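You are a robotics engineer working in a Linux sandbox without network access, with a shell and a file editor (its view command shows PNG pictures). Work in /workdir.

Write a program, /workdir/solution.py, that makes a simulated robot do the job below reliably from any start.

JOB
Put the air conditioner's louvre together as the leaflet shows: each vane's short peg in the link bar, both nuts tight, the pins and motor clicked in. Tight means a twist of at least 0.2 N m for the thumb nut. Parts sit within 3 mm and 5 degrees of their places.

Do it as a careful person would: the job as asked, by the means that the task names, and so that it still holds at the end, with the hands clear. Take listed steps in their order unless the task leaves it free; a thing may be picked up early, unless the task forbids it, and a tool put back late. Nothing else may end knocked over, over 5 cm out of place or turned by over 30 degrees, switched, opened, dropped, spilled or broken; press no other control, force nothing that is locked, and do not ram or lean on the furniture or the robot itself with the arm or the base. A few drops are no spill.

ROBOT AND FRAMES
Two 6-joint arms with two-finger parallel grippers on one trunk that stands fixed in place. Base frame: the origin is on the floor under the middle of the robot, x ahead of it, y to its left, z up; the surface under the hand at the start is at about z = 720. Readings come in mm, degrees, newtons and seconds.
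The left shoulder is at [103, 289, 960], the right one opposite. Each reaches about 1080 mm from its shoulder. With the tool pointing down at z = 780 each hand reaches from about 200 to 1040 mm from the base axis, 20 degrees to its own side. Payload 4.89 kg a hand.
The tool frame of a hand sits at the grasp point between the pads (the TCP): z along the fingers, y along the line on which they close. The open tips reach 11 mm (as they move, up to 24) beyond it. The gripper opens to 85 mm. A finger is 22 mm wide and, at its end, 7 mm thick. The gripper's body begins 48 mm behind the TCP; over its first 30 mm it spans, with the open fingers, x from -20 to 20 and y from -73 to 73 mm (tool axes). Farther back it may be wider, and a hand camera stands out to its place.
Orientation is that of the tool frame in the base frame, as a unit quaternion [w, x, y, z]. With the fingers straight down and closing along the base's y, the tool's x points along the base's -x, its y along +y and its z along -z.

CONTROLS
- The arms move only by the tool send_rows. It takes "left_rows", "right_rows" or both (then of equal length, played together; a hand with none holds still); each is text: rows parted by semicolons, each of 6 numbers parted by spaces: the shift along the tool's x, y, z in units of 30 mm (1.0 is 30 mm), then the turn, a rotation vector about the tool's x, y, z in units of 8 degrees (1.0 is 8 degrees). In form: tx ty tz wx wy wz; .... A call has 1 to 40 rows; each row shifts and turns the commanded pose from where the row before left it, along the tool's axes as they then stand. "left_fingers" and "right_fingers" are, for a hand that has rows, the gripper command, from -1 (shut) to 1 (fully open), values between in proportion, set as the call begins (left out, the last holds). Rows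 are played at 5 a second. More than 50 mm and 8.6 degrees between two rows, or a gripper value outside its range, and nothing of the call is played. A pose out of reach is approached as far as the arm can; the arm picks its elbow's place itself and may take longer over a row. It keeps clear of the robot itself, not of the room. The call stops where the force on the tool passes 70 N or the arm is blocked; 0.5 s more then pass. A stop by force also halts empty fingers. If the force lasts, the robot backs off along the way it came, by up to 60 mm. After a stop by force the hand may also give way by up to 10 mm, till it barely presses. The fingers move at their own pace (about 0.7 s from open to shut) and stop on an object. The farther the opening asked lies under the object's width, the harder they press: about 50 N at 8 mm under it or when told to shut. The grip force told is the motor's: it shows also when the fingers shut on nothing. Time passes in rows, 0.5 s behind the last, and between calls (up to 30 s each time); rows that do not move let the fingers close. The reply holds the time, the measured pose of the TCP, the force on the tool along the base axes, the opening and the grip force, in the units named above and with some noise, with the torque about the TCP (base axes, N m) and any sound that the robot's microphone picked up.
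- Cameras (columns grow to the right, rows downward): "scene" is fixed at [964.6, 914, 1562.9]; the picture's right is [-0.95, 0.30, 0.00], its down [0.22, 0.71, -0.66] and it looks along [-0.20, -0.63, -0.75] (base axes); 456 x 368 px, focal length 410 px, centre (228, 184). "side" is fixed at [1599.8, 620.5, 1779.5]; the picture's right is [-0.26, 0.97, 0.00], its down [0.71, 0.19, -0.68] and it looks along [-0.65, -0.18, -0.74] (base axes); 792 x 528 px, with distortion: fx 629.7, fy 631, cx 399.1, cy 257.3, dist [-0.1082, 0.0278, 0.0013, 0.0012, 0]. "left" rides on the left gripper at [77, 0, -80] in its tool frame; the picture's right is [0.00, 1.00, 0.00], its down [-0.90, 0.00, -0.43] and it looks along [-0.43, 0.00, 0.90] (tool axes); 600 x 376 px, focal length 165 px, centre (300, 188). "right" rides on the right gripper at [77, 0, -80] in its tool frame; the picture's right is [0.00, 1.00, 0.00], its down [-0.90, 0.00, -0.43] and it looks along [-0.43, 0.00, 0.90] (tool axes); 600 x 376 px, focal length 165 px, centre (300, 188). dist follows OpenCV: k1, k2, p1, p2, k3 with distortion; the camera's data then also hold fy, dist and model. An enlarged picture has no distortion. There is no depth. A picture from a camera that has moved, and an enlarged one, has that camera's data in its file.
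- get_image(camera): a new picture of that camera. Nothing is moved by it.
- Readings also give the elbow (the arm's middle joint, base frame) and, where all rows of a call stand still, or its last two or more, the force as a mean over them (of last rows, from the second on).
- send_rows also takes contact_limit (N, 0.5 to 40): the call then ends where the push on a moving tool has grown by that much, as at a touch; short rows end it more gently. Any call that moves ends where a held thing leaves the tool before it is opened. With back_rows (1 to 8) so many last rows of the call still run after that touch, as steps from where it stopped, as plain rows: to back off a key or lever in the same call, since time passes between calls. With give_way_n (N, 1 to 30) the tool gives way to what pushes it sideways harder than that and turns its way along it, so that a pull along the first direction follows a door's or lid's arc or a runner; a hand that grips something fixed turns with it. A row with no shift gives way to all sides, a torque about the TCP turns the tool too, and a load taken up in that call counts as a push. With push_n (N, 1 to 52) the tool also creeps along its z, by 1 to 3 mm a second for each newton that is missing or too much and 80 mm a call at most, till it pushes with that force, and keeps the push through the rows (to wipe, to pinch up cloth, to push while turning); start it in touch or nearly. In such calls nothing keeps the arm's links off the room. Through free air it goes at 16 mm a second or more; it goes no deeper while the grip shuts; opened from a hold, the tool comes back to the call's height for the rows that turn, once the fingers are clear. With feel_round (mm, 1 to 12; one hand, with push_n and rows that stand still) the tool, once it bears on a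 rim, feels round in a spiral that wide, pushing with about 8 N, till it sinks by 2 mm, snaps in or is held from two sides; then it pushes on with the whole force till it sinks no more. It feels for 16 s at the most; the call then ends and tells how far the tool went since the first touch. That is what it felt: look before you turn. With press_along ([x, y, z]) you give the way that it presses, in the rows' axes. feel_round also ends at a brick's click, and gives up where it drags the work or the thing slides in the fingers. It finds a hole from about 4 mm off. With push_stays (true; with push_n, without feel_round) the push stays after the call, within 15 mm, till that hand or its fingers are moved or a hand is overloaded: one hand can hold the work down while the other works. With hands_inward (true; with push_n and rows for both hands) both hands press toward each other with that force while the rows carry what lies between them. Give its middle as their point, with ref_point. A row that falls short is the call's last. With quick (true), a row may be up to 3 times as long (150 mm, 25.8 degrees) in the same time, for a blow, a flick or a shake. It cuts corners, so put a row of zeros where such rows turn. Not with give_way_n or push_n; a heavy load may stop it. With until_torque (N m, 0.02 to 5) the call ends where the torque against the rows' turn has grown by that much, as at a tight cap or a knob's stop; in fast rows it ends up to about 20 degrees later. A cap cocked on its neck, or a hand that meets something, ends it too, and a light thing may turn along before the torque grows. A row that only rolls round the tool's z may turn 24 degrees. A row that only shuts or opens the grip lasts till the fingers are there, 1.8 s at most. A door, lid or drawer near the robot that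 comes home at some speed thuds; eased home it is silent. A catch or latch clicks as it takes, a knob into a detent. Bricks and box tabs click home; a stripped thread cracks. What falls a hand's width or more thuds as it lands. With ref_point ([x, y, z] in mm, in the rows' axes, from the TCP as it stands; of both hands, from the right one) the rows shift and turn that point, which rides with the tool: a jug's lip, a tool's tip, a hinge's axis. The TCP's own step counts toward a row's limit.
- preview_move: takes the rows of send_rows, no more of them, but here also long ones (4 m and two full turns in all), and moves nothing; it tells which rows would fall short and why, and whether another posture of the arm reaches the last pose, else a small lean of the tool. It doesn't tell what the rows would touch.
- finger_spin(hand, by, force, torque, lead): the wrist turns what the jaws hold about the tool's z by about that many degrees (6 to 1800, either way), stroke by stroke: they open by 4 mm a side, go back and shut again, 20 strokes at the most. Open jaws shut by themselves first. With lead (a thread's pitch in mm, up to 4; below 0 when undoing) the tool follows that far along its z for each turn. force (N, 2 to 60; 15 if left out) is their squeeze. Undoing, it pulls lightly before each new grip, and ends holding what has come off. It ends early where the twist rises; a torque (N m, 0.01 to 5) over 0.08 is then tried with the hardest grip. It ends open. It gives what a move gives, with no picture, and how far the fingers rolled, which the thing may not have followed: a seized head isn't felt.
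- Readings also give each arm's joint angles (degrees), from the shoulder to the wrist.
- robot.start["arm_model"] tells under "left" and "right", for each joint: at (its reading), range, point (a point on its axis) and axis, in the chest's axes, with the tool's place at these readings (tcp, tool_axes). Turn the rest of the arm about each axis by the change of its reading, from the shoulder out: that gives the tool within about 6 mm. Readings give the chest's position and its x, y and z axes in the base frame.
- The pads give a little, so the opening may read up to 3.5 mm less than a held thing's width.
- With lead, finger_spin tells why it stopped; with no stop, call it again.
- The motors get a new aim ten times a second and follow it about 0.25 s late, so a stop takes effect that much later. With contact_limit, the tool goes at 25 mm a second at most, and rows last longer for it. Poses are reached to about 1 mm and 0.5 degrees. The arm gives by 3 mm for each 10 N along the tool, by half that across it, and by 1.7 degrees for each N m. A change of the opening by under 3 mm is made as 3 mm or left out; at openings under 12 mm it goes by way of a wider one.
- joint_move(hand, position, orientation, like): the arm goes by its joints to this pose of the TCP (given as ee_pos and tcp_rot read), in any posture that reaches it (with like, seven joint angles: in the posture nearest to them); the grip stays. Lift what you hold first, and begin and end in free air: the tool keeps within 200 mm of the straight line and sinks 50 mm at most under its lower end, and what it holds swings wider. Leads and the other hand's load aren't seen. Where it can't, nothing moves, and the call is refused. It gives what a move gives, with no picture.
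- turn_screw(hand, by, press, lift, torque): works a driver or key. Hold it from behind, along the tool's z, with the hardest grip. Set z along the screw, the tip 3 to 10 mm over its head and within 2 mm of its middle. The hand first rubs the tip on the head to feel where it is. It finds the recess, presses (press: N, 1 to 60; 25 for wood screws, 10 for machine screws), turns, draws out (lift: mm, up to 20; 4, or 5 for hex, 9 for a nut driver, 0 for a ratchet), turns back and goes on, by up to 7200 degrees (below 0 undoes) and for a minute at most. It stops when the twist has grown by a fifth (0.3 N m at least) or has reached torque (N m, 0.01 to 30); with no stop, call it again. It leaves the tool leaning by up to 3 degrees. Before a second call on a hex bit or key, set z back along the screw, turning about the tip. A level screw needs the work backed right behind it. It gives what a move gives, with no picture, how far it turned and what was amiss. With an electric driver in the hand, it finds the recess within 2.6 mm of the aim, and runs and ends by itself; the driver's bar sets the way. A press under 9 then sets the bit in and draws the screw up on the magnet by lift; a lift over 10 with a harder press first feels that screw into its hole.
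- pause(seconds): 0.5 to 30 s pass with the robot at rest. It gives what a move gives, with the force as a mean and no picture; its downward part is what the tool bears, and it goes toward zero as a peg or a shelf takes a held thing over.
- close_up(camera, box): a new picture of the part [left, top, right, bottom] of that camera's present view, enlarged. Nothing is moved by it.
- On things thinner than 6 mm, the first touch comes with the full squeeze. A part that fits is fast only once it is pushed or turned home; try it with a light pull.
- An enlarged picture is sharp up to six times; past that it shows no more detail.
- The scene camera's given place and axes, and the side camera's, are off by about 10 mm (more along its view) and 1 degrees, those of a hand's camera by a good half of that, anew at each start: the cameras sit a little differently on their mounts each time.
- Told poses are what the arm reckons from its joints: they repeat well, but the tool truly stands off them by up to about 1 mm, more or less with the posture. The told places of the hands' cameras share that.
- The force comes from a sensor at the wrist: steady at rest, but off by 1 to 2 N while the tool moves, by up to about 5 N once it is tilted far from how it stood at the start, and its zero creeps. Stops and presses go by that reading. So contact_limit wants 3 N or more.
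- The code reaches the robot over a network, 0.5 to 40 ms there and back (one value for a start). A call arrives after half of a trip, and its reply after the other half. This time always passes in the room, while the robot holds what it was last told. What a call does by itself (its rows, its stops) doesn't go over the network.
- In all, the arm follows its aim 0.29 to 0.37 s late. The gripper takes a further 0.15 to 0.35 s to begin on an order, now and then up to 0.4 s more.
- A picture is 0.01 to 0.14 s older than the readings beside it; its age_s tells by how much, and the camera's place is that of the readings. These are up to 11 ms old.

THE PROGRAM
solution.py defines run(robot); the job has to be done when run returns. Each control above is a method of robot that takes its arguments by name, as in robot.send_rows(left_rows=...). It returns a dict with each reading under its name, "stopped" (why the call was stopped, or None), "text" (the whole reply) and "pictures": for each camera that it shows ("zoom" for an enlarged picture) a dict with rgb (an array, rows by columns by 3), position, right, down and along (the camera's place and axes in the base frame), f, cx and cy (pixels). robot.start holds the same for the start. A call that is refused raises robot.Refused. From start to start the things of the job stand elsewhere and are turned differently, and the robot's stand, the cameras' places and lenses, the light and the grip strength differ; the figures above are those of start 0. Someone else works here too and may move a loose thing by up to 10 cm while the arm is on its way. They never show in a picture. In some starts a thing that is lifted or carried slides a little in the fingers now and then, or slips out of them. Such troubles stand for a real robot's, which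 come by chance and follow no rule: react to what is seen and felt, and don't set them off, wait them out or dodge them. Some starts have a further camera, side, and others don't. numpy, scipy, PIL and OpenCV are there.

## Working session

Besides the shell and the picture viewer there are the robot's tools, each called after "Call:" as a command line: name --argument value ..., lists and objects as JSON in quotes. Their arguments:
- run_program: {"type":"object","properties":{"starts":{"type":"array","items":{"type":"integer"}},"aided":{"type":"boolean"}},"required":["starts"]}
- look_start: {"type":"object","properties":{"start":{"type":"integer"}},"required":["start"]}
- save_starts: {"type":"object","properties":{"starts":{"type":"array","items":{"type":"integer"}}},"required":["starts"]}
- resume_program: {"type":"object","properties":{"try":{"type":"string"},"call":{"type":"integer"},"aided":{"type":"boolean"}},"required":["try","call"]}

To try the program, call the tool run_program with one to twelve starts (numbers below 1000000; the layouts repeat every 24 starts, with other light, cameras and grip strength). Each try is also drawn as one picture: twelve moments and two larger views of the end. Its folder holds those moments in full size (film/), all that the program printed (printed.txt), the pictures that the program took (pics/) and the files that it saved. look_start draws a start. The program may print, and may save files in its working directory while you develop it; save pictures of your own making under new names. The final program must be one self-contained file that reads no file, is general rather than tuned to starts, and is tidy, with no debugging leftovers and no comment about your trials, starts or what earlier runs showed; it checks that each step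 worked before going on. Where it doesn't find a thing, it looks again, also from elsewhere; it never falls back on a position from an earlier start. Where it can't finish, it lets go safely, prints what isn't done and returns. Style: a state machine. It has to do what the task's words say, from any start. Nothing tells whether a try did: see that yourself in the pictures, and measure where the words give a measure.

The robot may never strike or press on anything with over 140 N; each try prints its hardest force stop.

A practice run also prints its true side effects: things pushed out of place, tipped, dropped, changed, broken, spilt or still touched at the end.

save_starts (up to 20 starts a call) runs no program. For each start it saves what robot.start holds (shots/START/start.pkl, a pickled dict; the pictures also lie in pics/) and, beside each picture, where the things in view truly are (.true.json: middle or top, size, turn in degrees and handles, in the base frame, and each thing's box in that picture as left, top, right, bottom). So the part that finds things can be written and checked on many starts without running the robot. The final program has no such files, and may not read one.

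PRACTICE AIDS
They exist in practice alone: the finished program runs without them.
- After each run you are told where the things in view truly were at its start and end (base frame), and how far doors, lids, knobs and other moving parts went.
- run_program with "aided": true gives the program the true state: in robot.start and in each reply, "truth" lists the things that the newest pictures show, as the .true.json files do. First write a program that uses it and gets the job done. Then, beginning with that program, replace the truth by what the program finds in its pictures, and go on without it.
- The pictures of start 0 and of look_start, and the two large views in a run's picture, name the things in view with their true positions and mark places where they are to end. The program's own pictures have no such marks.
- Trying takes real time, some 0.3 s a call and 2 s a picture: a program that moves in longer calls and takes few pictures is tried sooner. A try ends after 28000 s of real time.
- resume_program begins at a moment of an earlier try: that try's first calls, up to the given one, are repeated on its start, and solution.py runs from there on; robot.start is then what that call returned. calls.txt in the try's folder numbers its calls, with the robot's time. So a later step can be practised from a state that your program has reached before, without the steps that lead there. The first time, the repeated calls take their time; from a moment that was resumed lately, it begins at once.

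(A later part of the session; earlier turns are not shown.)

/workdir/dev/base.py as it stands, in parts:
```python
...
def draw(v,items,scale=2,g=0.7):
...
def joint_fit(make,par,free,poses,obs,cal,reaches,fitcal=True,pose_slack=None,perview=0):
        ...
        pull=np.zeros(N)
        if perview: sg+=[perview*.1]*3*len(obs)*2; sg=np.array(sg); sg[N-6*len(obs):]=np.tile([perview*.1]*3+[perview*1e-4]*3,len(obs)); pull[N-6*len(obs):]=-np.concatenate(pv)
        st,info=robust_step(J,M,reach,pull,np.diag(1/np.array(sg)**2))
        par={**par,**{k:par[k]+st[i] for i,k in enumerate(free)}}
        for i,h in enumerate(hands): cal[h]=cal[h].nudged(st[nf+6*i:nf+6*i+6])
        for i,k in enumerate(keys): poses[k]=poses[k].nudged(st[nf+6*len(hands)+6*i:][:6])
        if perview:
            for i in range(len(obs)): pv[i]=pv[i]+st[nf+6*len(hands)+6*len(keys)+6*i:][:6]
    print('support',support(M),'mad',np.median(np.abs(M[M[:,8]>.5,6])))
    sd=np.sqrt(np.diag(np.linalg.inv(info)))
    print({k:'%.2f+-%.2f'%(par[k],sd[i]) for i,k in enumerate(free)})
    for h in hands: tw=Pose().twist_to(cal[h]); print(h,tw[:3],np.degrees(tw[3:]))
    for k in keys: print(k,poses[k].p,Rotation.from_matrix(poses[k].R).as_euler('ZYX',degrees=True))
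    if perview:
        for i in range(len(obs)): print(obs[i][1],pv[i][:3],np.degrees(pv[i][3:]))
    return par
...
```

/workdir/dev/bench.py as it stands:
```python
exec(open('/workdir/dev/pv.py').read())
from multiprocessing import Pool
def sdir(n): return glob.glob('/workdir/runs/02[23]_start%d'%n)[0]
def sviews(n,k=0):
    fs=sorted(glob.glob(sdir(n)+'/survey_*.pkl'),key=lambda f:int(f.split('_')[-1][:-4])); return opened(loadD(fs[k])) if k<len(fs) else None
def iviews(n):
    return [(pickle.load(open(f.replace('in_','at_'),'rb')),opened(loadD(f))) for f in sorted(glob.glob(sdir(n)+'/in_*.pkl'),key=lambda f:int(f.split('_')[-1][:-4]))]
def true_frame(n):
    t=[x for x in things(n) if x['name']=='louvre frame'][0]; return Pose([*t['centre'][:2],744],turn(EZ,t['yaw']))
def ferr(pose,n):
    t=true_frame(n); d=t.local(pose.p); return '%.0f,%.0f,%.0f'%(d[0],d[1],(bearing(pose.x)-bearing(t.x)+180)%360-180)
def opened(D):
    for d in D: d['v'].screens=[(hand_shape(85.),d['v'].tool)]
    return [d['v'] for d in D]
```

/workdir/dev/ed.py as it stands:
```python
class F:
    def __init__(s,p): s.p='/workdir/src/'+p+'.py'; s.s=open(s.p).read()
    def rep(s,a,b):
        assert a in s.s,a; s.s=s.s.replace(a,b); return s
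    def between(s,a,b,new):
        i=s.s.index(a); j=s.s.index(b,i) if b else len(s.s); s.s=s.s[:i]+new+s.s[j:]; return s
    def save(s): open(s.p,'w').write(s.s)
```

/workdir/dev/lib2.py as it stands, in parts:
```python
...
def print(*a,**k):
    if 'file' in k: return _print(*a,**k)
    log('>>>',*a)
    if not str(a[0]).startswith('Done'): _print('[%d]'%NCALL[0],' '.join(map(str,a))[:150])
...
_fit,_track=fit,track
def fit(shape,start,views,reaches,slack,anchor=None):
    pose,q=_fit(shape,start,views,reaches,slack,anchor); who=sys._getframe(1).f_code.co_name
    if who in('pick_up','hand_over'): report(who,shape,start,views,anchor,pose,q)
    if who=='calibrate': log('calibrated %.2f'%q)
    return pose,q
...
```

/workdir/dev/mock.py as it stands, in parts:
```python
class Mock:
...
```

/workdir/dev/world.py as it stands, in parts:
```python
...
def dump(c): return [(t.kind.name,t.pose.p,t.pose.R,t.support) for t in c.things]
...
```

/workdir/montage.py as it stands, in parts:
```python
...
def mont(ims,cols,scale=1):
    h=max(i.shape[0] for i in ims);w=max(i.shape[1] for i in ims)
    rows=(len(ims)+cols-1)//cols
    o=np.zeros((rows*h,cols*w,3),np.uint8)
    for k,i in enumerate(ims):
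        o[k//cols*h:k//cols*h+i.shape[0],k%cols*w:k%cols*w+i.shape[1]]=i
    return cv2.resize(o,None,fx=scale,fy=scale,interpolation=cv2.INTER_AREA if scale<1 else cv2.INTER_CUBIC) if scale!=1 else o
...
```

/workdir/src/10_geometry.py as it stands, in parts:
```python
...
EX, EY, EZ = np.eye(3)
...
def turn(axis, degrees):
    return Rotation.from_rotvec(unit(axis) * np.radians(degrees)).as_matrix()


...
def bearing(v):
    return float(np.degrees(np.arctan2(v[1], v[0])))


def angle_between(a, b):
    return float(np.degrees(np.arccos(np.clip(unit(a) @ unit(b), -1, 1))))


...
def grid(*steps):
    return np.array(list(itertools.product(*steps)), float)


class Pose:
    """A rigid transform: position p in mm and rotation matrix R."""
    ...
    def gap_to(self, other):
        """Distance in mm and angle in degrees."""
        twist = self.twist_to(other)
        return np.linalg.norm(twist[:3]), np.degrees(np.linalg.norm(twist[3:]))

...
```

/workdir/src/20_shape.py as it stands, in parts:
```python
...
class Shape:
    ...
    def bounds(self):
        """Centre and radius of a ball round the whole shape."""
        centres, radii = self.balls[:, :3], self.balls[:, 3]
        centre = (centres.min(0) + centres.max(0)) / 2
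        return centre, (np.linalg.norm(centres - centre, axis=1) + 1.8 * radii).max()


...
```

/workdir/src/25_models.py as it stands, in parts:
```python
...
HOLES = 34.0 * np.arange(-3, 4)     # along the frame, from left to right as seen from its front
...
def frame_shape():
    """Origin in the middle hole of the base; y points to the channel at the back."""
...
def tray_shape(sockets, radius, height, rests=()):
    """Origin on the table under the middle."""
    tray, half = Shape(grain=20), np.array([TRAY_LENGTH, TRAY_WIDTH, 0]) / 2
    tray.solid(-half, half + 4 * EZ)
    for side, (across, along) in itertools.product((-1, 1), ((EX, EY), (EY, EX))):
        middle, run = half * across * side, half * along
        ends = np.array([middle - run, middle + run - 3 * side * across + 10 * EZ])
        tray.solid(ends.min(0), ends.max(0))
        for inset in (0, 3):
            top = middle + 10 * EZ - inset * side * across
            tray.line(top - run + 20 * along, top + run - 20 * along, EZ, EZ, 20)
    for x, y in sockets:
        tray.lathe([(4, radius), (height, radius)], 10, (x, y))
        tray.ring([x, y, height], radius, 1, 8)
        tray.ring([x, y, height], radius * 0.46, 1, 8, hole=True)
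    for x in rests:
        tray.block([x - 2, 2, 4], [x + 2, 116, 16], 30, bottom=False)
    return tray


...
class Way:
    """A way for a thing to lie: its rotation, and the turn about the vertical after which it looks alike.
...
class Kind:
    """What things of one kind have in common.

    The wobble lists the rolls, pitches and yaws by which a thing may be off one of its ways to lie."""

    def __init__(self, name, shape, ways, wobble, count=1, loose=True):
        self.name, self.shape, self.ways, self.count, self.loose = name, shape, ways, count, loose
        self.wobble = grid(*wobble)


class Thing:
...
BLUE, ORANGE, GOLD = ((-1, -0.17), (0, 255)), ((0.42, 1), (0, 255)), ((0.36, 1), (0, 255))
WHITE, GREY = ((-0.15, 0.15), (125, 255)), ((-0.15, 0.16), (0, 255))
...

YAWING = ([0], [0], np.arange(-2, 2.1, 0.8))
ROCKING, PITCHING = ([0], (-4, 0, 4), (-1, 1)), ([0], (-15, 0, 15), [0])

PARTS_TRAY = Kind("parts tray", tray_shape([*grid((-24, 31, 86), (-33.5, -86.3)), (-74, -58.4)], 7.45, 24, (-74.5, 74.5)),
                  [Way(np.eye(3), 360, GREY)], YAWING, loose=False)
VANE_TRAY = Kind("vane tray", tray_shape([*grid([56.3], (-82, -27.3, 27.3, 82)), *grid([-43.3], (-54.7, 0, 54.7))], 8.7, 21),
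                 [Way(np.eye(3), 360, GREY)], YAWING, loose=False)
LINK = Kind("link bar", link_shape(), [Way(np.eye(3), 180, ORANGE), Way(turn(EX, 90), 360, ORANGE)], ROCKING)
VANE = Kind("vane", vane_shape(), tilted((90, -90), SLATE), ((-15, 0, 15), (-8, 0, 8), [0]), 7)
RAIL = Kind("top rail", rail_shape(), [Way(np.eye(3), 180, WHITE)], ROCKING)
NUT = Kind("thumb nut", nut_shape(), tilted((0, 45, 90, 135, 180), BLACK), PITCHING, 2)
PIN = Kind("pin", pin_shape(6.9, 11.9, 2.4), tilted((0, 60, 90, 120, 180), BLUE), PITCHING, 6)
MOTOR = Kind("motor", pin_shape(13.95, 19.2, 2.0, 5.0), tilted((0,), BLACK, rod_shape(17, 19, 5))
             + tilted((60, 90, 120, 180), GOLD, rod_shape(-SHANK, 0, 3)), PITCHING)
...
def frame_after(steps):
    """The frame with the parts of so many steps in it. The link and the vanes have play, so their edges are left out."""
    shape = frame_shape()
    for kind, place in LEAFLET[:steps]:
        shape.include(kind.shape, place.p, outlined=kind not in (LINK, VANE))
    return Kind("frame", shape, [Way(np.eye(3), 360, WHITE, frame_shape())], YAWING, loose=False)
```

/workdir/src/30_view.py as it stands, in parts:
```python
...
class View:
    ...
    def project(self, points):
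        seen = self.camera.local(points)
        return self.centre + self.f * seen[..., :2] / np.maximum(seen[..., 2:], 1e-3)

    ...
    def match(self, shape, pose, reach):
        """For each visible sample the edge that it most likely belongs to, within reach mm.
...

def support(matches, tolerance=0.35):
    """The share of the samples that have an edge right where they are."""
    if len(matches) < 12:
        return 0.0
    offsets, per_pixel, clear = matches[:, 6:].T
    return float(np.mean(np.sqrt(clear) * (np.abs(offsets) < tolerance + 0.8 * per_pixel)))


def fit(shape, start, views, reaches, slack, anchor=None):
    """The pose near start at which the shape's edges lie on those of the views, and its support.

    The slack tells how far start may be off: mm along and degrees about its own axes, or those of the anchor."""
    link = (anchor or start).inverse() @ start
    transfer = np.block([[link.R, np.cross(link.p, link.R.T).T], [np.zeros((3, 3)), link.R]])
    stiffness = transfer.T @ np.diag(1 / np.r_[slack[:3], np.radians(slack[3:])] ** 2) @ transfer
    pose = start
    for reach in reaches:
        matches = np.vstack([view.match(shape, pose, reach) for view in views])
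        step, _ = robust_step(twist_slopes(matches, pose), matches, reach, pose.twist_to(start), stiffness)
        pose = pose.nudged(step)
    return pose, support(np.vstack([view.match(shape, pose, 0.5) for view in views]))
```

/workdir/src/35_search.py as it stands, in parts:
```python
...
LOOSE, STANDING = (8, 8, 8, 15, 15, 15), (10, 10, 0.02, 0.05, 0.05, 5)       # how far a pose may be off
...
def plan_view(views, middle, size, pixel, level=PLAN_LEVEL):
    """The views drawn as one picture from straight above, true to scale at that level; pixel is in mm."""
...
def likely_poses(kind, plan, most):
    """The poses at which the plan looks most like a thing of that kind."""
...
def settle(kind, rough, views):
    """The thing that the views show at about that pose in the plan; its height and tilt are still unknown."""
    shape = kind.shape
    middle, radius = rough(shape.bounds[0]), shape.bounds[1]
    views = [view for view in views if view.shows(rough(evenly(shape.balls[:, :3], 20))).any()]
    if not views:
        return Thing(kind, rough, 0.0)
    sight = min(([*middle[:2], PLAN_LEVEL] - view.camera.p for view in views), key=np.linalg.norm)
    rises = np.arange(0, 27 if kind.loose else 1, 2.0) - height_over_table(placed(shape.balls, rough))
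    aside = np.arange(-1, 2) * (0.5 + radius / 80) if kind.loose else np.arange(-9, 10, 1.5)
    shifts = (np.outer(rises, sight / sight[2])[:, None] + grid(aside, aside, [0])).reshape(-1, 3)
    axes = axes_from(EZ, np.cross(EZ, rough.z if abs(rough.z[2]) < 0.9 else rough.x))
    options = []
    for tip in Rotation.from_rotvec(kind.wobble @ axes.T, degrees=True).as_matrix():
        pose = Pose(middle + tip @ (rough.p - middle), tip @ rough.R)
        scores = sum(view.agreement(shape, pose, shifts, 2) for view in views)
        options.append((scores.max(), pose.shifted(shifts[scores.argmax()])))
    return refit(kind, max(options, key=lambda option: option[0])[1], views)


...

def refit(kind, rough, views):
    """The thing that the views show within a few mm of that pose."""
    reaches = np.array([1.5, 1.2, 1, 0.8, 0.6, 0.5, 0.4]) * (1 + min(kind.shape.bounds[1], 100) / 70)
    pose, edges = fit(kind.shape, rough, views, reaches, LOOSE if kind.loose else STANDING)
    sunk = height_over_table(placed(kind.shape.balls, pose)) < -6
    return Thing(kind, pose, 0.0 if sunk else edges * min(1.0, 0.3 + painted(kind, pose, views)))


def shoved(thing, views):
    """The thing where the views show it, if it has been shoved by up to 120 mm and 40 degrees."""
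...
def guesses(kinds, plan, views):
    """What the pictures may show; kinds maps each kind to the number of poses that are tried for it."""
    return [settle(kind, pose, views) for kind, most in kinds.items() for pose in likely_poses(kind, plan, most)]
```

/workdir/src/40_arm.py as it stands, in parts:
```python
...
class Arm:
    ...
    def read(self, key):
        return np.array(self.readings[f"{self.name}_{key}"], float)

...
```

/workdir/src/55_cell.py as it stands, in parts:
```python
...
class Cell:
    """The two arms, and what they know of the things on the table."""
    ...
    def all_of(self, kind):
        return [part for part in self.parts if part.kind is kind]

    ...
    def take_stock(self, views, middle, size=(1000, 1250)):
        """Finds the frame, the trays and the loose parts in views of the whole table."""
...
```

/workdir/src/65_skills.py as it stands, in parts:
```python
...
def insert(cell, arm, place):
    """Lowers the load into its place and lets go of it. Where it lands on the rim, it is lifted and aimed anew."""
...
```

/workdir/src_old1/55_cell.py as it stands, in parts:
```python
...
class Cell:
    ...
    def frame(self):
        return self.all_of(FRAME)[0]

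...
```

View /workdir/v/a.png

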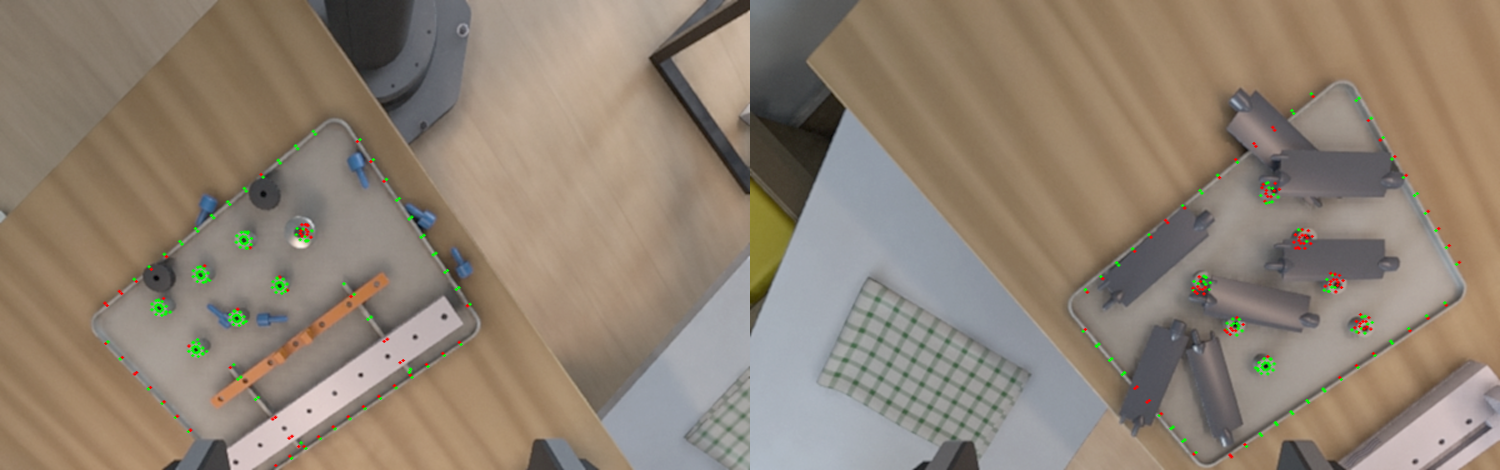

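```bash
cd /workdir && python3 - <<'E'
import sys; sys.path.insert(0,'dev')
from ed import F
f=F('25_models')
f.rep('''    The wobble lists the rolls, pitches and yaws by which a thing may be off one of its ways to lie."""

    def __init__(self, name, shape, ways, wobble, count=1, loose=True):
        self.name, self.shape, self.ways, self.count, self.loose = name, shape, ways, count, loose
        self.wobble = grid(*wobble)
''','''    The wobble lists the rolls, pitches and yaws by which a thing may be off one of its ways to lie.
    The lookalikes are poses, from the true one, for which a thing is easily taken."""

    def __init__(self, name, shape, ways, wobble, lookalikes=(), loose=True):
        self.name, self.shape, self.ways, self.lookalikes, self.loose = name, shape, ways, lookalikes, loose
        self.wobble = grid(*wobble)
''')
f.rep("YAWING = ([0], [0], np.arange(-2, 2.1, 0.8))","YAWING = ([0], [0], np.arange(-6, 6.1, 1.0))")
f.rep("PITCHING = ([0], (-4, 0, 4), (-1, 1)), ([0], (-15, 0, 15), [0])\n","PITCHING = ([0], (-4, 0, 4), (-1, 1)), ([0], (-15, 0, 15), [0])\nHOLES_OFF = [Pose([x, 0, 0]) for x in HOLES if x]\nHOLES_OFF_OR_REVERSED = HOLES_OFF + [Pose([x, 0, 0], turn(EZ, 180)) for x in HOLES]\n")
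f.rep("Way(turn(EX, 90), 360, ORANGE)], ROCKING)","Way(turn(EX, 90), 360, ORANGE)], ROCKING, HOLES_OFF)")
f.rep("(-8, 0, 8), [0]), 7)","(-8, 0, 8), [0]))")
f.rep("180, WHITE)], ROCKING)","180, WHITE)], ROCKING, HOLES_OFF)")
f.rep("BLACK), PITCHING, 2)","BLACK), PITCHING)").rep("BLUE), PITCHING, 6)","BLUE), PITCHING)")
f.rep("frame_shape())], YAWING, loose=False)","frame_shape())], YAWING, HOLES_OFF_OR_REVERSED, False)")
f.save()
f=F('30_view')
f.between('def support(','def fit(','''def borne_out(matches):
    """For each sample how clear an edge lies right where it is (0 to 1)."""
    offsets, per_pixel, clear = matches[:, 6:].T
    return np.sqrt(clear) * (np.abs(offsets) < 0.35 + 0.8 * per_pixel)


def support(shape, pose, views):
    """The share of the shape's visible outline that the views bear out."""
    scores = borne_out(np.vstack([view.match(shape, pose, 0.5) for view in views]))
    return float(scores.mean()) if len(scores) >= 12 else 0.0


def likeliest(shape, poses, views):
    """Of these poses the one with the most samples that are borne out and the fewest that are not."""
    return max(poses, key=lambda pose: sum((borne_out(view.match(shape, pose, 0.5)) - 0.5).sum() for view in views))


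''')
f.rep("    return pose, support(np.vstack([view.match(shape, pose, 0.5) for view in views]))","    return pose, support(shape, pose, views)")
f.save()
f=F('35_search')
f.rep("else np.arange(-9, 10, 1.5)","else np.arange(-14, 15, 2.0)")
f.between('def refit(','    sunk =','''def refit(kind, rough, views):
    """The thing that the views show within a few mm of that pose, or of one that looks like it."""
    reaches = np.array([1.5, 1.2, 1, 0.8, 0.6, 0.5, 0.4]) * (1 + min(kind.shape.bounds[1], 100) / 70)
    for _ in range(3):
        pose, edges = fit(kind.shape, rough, views, reaches, LOOSE if kind.loose else STANDING)
        rough = likeliest(kind.shape, [pose] + [pose @ other for other in kind.lookalikes], views) if kind.lookalikes else pose
        if rough is pose:
            break
''')
f.save()
E
sed -i "s/print('support',support(M)/print('support',borne_out(M).mean()/" dev/base.py
cat > dev/b1.py <<'E'
exec(open('/workdir/dev/bench.py').read())
def one(n):
    c=Cell(Mock(n)); t=time.process_time()
    try: c.take_stock(sviews(n),[720,130])
    except Setback as e: return '%d %s'%(n,e)
    pickle.dump([(t.kind.name,t.pose.p,t.pose.R,t.support) for t in (c.frame,*c.trays,*c.parts)],open('/tmp/stock%d.pkl'%n,'wb'))
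    o='%d cpu%d fr %s q%d tr %s '%(n,time.process_time()-t,ferr(c.frame.pose,n),c.frame.support*100,','.join('%d'%(100*t.support) for t in c.trays))
    for k in (LINK,RAIL,VANE,NUT,PIN,MOTOR):
        o+=k.name.split()[-1][:2]+':'+','.join('%d%s'%(100*t.support,'' if k in(PIN,MOTOR) or err(t,n) else '!') for t in c.all_of(k))+' '
    return o
with Pool(2) as p:
    for l in p.map(one,range(72,96)): print(l)
E
time python3 dev/b1.py
```

```text
72 cpu16 fr 2,-0,-0 q89 tr 78,68 ba:88 ra:98 va:81,80,80,74,50 nu:91,84 pi:93,93,92,89,87,86 mo:52 
73 cpu15 fr -0,1,0 q84 tr 73,68 ba:78 ra:94 va:92,89,88,80,61 nu:88,83 pi:92,92,88,81,70,59 mo:47 
74 the frame and its two trays are not all in sight
75 cpu16 fr 0,-1,0 q87 tr 72,69 ba:84 ra:87 va:87,85,83,83,81,67 nu:89,87 pi:89,84,84,80,75 mo:68 
76 cpu15 fr 1,0,-0 q85 tr 68,61 ba:78 ra:81 va:87,77,77,75,56,48 nu:87,83 pi:89,89,89,86,84,77 mo: 
77 cpu16 fr 1,-1,-0 q93 tr 78,68 ba:97 ra:89 va:91,89,85,80,72,56!,48! nu:94,47! pi:95,93,91,81,80,74 mo:56 
78 cpu18 fr -1,-0,0 q90 tr 76,62 ba:88 ra:97 va:89,87,85,52,47!,46! nu:97,92 pi:96,93,88,81,81 mo:65 
79 cpu17 fr -1,0,-0 q84 tr 77,70 ba:85 ra:97 va:92,91,90,88,83,48!,48! nu:92,91 pi:96,94,91,96,89,86 mo:65 
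80 cpu13 fr 1,-0,0 q95 tr 80,49 ba:92 ra:96 va:91,91,84,83,80,78,64 nu:90,90 pi:94,93,91,86,55,55 mo:70 
81 cpu15 fr -0,-0,-0 q86 tr 73,65 ba:85 ra:79 va:86,83,73,50,47! nu:92,91 pi:91,91,90,86,85,75 mo:77 
82 cpu14 fr 0,-0,1 q94 tr 77,66 ba:85 ra:93 va:93,88,85,83,79 nu:93,93 pi:95,91,87,86,81,68 mo:70 
83 cpu15 fr -0,-1,-0 q95 tr 79,67 ba:88 ra:99 va:91,89,87,85,84,83,62 nu:94,93 pi:91,91,89,89,82,78 mo:83 
84 cpu16 fr 1,-0,0 q90 tr 72,61 ba:91 ra:91 va:86,84,83,71,51,50!,49! nu:91,86 pi:95,92,90,90,89,82 mo:86 
85 cpu15 fr -1,0,1 q91 tr 81,50 ba:88 ra:100 va:95,91,87,87,83,81,80 nu:97,94 pi:98,93,91,92,90,79 mo:72 
86 cpu16 fr 1,-0,0 q96 tr 72,70 ba:85 ra:99 va:92,86,86,86,84,80,55 nu:98,93 pi:94,87,86,79,81 mo:65 
87 cpu16 fr -0,1,0 q90 tr 79,64 ba:93 ra:94 va:86,84,82,81,79,76,68 nu:96,90 pi:98,97,96,87,82 mo:72 
88 cpu15 fr 0,0,-0 q94 tr 81,51 ba:92 ra:99 va:92,83,83,65,53!,49,47! nu:98,91 pi:95,94,94,91,87,85 mo:69 
89 cpu16 fr -0,0,-0 q94 tr 77,71 ba:84 ra:98 va:93,92,88,84,82,77,60 nu:96,90 pi:98,95,88,85,86,85 mo:78 
90 cpu17 fr 0,0,0 q95 tr 76,67 ba:90 ra:96 va:84,67,57,52! nu:94,86 pi:95,93,87,85,80 mo:78 
91 cpu16 fr 1,1,0 q94 tr 80,67 ba:87 ra:86 va:92,91,90,88,85,55,47! nu:93,93 pi:93,92,89,87,89,83 mo:75 
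92 cpu15 fr -0,0,0 q94 tr 77,71 ba:84 ra:99 va:93,92,90,89,87,87,86 nu:94,92 pi:96,88,84,80,79,77 mo:45 
93 cpu15 fr 0,0,0 q92 tr 73,65 ba:89 ra:98 va:94,91,89,88,86,84,82 nu:94,94 pi:93,91,90,86,82,83 mo:82 
94 cpu17 fr 0,-1,0 q86 tr 79,66 ba:89 ra:97 va:89,89,82,80,62,47 nu:98,93 pi:99,89,89,89,82,71 mo:79 
95 cpu15 fr 0,-0,0 q93 tr 80,74 ba:87 ra:95 va:92,90,88,86,85,77 nu:98,95 pi:90,87,83,81,81,80 mo:85 
real	3m15.713s
user	6m15.033s
sys	0m1.791s
```

```bash
cd /workdir && cat > dev/b2.py <<'E'
exec(open('/workdir/dev/bench.py').read())
ims=[]
for n in (74,80,85,88):
    V=sviews(n); plan=plan_view(V,[720,130],(1000,1250),2.5); k=VANE_TRAY
    P=likely_poses(k,plan,5); S=[settle(k,p,V) for p in P]; i=int(np.argmax([s.support for s in S])); s=S[i]; s2=settle(k,s.pose,V); s3=refit(k,s.pose,V)
    print(n,*['%d,%d,%d,%.1f q%.2f |'%(*p.p,bearing(p.x),q) for p,q in((P[i],0),(s.pose,s.support),(s2.pose,s2.support),(s3.pose,s3.support))])
    v=min(V,key=lambda v:np.linalg.norm(v.project(s.pose.p)-[300,188])); ims.append(draw(v,[s.body],1))
cv2.imwrite('v/a.png',mont(ims,2,1))
E
time python3 dev/b2.py
```

```text
74 943,396,715,-43.2 q0.00 | 941,393,719,-43.5 q0.39 | 942,390,720,-45.6 q0.55 | 941,390,720,-45.3 q0.50 |
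80 1043,356,715,-37.0 q0.00 | 1040,352,720,-38.2 q0.50 | 1040,352,720,-38.2 q0.49 | 1040,352,720,-38.2 q0.49 |
85 943,421,715,-47.4 q0.00 | 946,421,719,-43.8 q0.50 | 946,421,720,-45.4 q0.62 | 946,421,719,-45.4 q0.62 |
88 973,456,715,-41.2 q0.00 | 980,454,720,-41.8 q0.52 | 980,454,720,-41.8 q0.52 | 980,454,720,-41.8 q0.52 |
real	0m9.121s
user	0m9.101s
sys	0m0.173s
```

View /workdir/v/a.png

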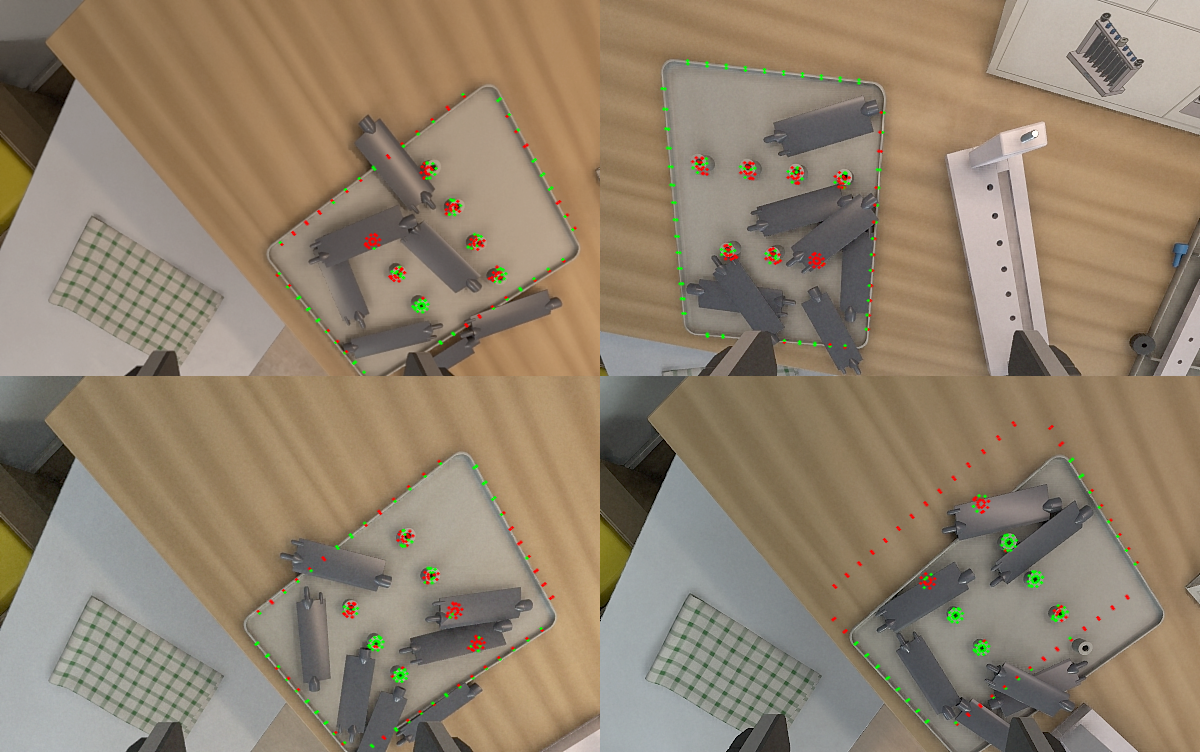

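```bash
cd /workdir && python3 - <<'E'
import sys; sys.path.insert(0,'dev')
from ed import F
f=F('25_models')
f.between("HOLES_OFF = [","LINK = Kind",'''

def aliases(shifts, turns=(0,)):
    return [Pose([x, y, 0], turn(EZ, yaw)) for x, y in shifts for yaw in turns if x or y or yaw]


PARTS_TRAY = Kind("parts tray", tray_shape([*grid((-24, 31, 86), (-33.5, -86.3)), (-74, -58.4)], 7.45, 24, (-74.5, 74.5)),
                  [Way(np.eye(3), 360, GREY)], YAWING, aliases(grid((-55, 0, 55), (-52.8, 0, 52.8)), (0, 180)), False)
VANE_TRAY = Kind("vane tray", tray_shape([*grid([56.3], (-82, -27.3, 27.3, 82)), *grid([-43.3], (-54.7, 0, 54.7))], 8.7, 21),
                 [Way(np.eye(3), 360, GREY)], YAWING, aliases(grid([0], (-54.7, 0, 54.7)), (0, 180)), False)
''')
f.rep("ROCKING, HOLES_OFF)","ROCKING, aliases(grid(HOLES, [0])))").rep("YAWING, HOLES_OFF_OR_REVERSED, False)","YAWING,\n                aliases(grid(HOLES, [0]), (0, 180)), False)")
f.rep("top + run - 20 * along, EZ, EZ, 20)","top + run - 20 * along, EZ, EZ, 14)")
f.save()
f=F('35_search')
f.between('def refit(','    sunk =','''def refit(kind, rough, views):
    """The thing that the views show within a few mm of that pose, or of one that looks like it."""
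    reaches = np.array([1.5, 1.2, 1, 0.8, 0.6, 0.5, 0.4]) * (1 + min(kind.shape.bounds[1], 100 if kind.loose else 200) / 70)
    for _ in range(4 if kind.lookalikes else 1):
        pose, edges = fit(kind.shape, rough, views, reaches, LOOSE if kind.loose else STANDING)
        start, rough = rough, likeliest(kind.shape, [pose] + [pose @ other for other in kind.lookalikes], views)
        if start.gap_to(rough) < (0.7, 180) and start.gap_to(rough)[1] < 0.3 or edges < 0.25:
            break
''')
f.rep("        if start.gap_to(rough) < (0.7, 180) and start.gap_to(rough)[1] < 0.3 or edges < 0.25:","        if max(start.gap_to(rough)) < 0.4 or edges < 0.25:")
f.save()
f=F('30_view')
f.rep('''    return max(poses, key=lambda pose: sum((borne_out(view.match(shape, pose, 0.5)) - 0.5).sum() for view in views))''','''    def balance(pose):
        return sum((borne_out(view.match(shape, pose, 0.5)) - 0.4).sum() for view in views)

    return max(poses, key=balance) if len(poses) > 1 else poses[0]''')
f.save()
E
cat > dev/b2.py <<'E'
exec(open('/workdir/dev/bench.py').read())
def one(n):
    V=sviews(n); plan=plan_view(V,[720,130],(1000,1250),2.5); o='%d '%n; t=time.process_time()
    for k in (frame_after(0),PARTS_TRAY,VANE_TRAY):
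        S=sorted((settle(k,p,V) for p in likely_poses(k,plan,5)),key=lambda s:-s.support)
        o+='%d,%d,%.1f q'%(*S[0].pose.p[:2],bearing(S[0].pose.x))+','.join('%d'%(100*s.support) for s in S[:3])+' | '
    return o+'cpu %d'%(time.process_time()-t)
with Pool(2) as p:
    for l in p.map(one,range(72,96)): print(l)
E
time python3 dev/b2.py
```

```text
72 766,242,144.7 q90,87,87 | 506,-33,-45.2 q77,77,77 | 948,407,-43.3 q67,50,35 | cpu 10
73 763,238,-42.8 q85,85,85 | 507,-34,-45.1 q72,72,19 | 963,411,-45.9 q67,67,40 | cpu 6
74 695,153,-66.4 q94,94,92 | 507,-36,-45.1 q78,76,75 | 942,391,-45.6 q56,56,43 | cpu 8
75 771,103,122.2 q87,87,86 | 578,-106,-45.2 q73,73,32 | 1017,316,-43.6 q66,66,33 | cpu 8
76 750,213,-9.2 q85,85,85 | 508,-35,-45.2 q70,70,21 | 958,409,-44.8 q60,60,43 | cpu 8
77 620,2,90.9 q93,91,25 | 633,-316,-0.0 q78,78,77 | 630,321,-1.7 q68,49,46 | cpu 8
78 726,146,106.2 q91,91,91 | 507,-36,-45.2 q73,73,25 | 947,408,-49.3 q61,60,36 | cpu 7
79 782,203,108.8 q84,83,82 | 508,-29,-46.1 q76,76,37 | 956,407,-45.1 q67,66,44 | cpu 7
80 836,143,161.3 q95,95,95 | 578,-106,-45.1 q81,80,47 | 1042,349,-38.3 q69,31,29 | cpu 7
81 737,246,-76.1 q86,86,86 | 507,34,-45.2 q73,72,71 | 966,481,-48.8 q62,62,62 | cpu 9
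82 785,202,140.6 q94,91,91 | 506,-35,-45.1 q76,76,36 | 947,409,-51.7 q64,32,23 | cpu 8
83 715,212,-80.4 q95,95,95 | 506,-35,-45.1 q78,78,42 | 955,408,-44.9 q66,66,40 | cpu 9
84 770,234,142.1 q90,90,89 | 519,-21,-47.2 q72,72,71 | 955,408,-45.0 q61,61,31 | cpu 8
85 716,179,136.6 q91,90,90 | 507,-35,-45.2 q80,24,24 | 946,421,-45.4 q61,48,29 | cpu 8
86 693,238,-105.0 q96,95,95 | 507,-36,-45.2 q71,29,28 | 951,406,-48.4 q68,67,41 | cpu 8
87 744,211,142.2 q90,90,90 | 521,-12,-37.5 q79,79,79 | 970,426,-36.5 q60,60,41 | cpu 9
88 733,179,56.7 q94,94,94 | 508,-35,-45.1 q80,80,80 | 944,413,-42.0 q65,50,50 | cpu 8
89 722,177,-51.1 q94,94,94 | 508,-35,-45.1 q76,76,33 | 964,411,-37.6 q66,47,36 | cpu 9
90 799,106,118.0 q96,92,92 | 571,-99,-45.2 q76,75,29 | 1018,323,-47.3 q67,65,65 | cpu 8
91 677,228,-48.6 q94,94,93 | 507,15,-45.4 q79,79,78 | 957,479,-45.3 q64,64,44 | cpu 9
92 723,178,-165.6 q94,94,94 | 507,-36,-45.2 q77,77,77 | 957,408,-45.1 q67,67,23 | cpu 8
93 734,197,106.1 q92,92,92 | 506,-35,-45.1 q71,71,22 | 956,407,-45.1 q64,64,41 | cpu 8
94 723,165,-72.6 q86,85,84 | 507,-35,-45.1 q77,28,19 | 956,407,-45.1 q65,65,32 | cpu 6
95 686,199,142.0 q93,93,93 | 517,-31,-47.3 q78,77,29 | 945,402,-48.6 q68,68,37 | cpu 8
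real	1m48.528s
user	3m31.486s
sys	0m0.685s
```

```bash
cd /workdir && cat > dev/b3.py <<'E'
exec(open('/workdir/dev/bench.py').read())
def one(n):
    if not iviews(n): return n,None,None
    best=[]
    for at,V in iviews(n)[:6]:
        for v in V:
            best+=[(t,V) for t in guesses({MOTOR:5},plan_view([v],at,[280,280],0.8),V)]
    best.sort(key=lambda e:-e[0].support); t,V=best[0]
    other=max([s.support for s,_ in best if np.linalg.norm(s.middle-t.middle)>25]+[0])
    ims=[]
    for v in V:
        c=v.project(t.middle).astype(int); im=draw(v,[t.body],2); im=np.pad(im,((200,200),(200,200),(0,0)))[2*c[1]+130:2*c[1]+270,2*c[0]+130:2*c[0]+270].copy()
        ims.append(im if im.shape[:2]==(140,140) else np.zeros((140,140,3),np.uint8))
    im=np.hstack(ims); cv2.putText(im,'%d q%d t%d o%d'%(n,t.support*100,angle_between(t.pose.z,EZ),other*100),(2,14),0,.5,(0,255,255),1)
    return n,im,(t.pose.p,t.pose.R)
with Pool(2) as p: R=p.map(one,range(72,96))
pickle.dump({n:P for n,_,P in R},open('dev/motors.pkl','wb'))
cv2.imwrite('v/a.png',mont([im for _,im,_ in R if im is not None],5,1))
E
time python3 dev/b3.py
```

```text
real	0m46.066s
user	1m21.814s
sys	0m1.373s
```

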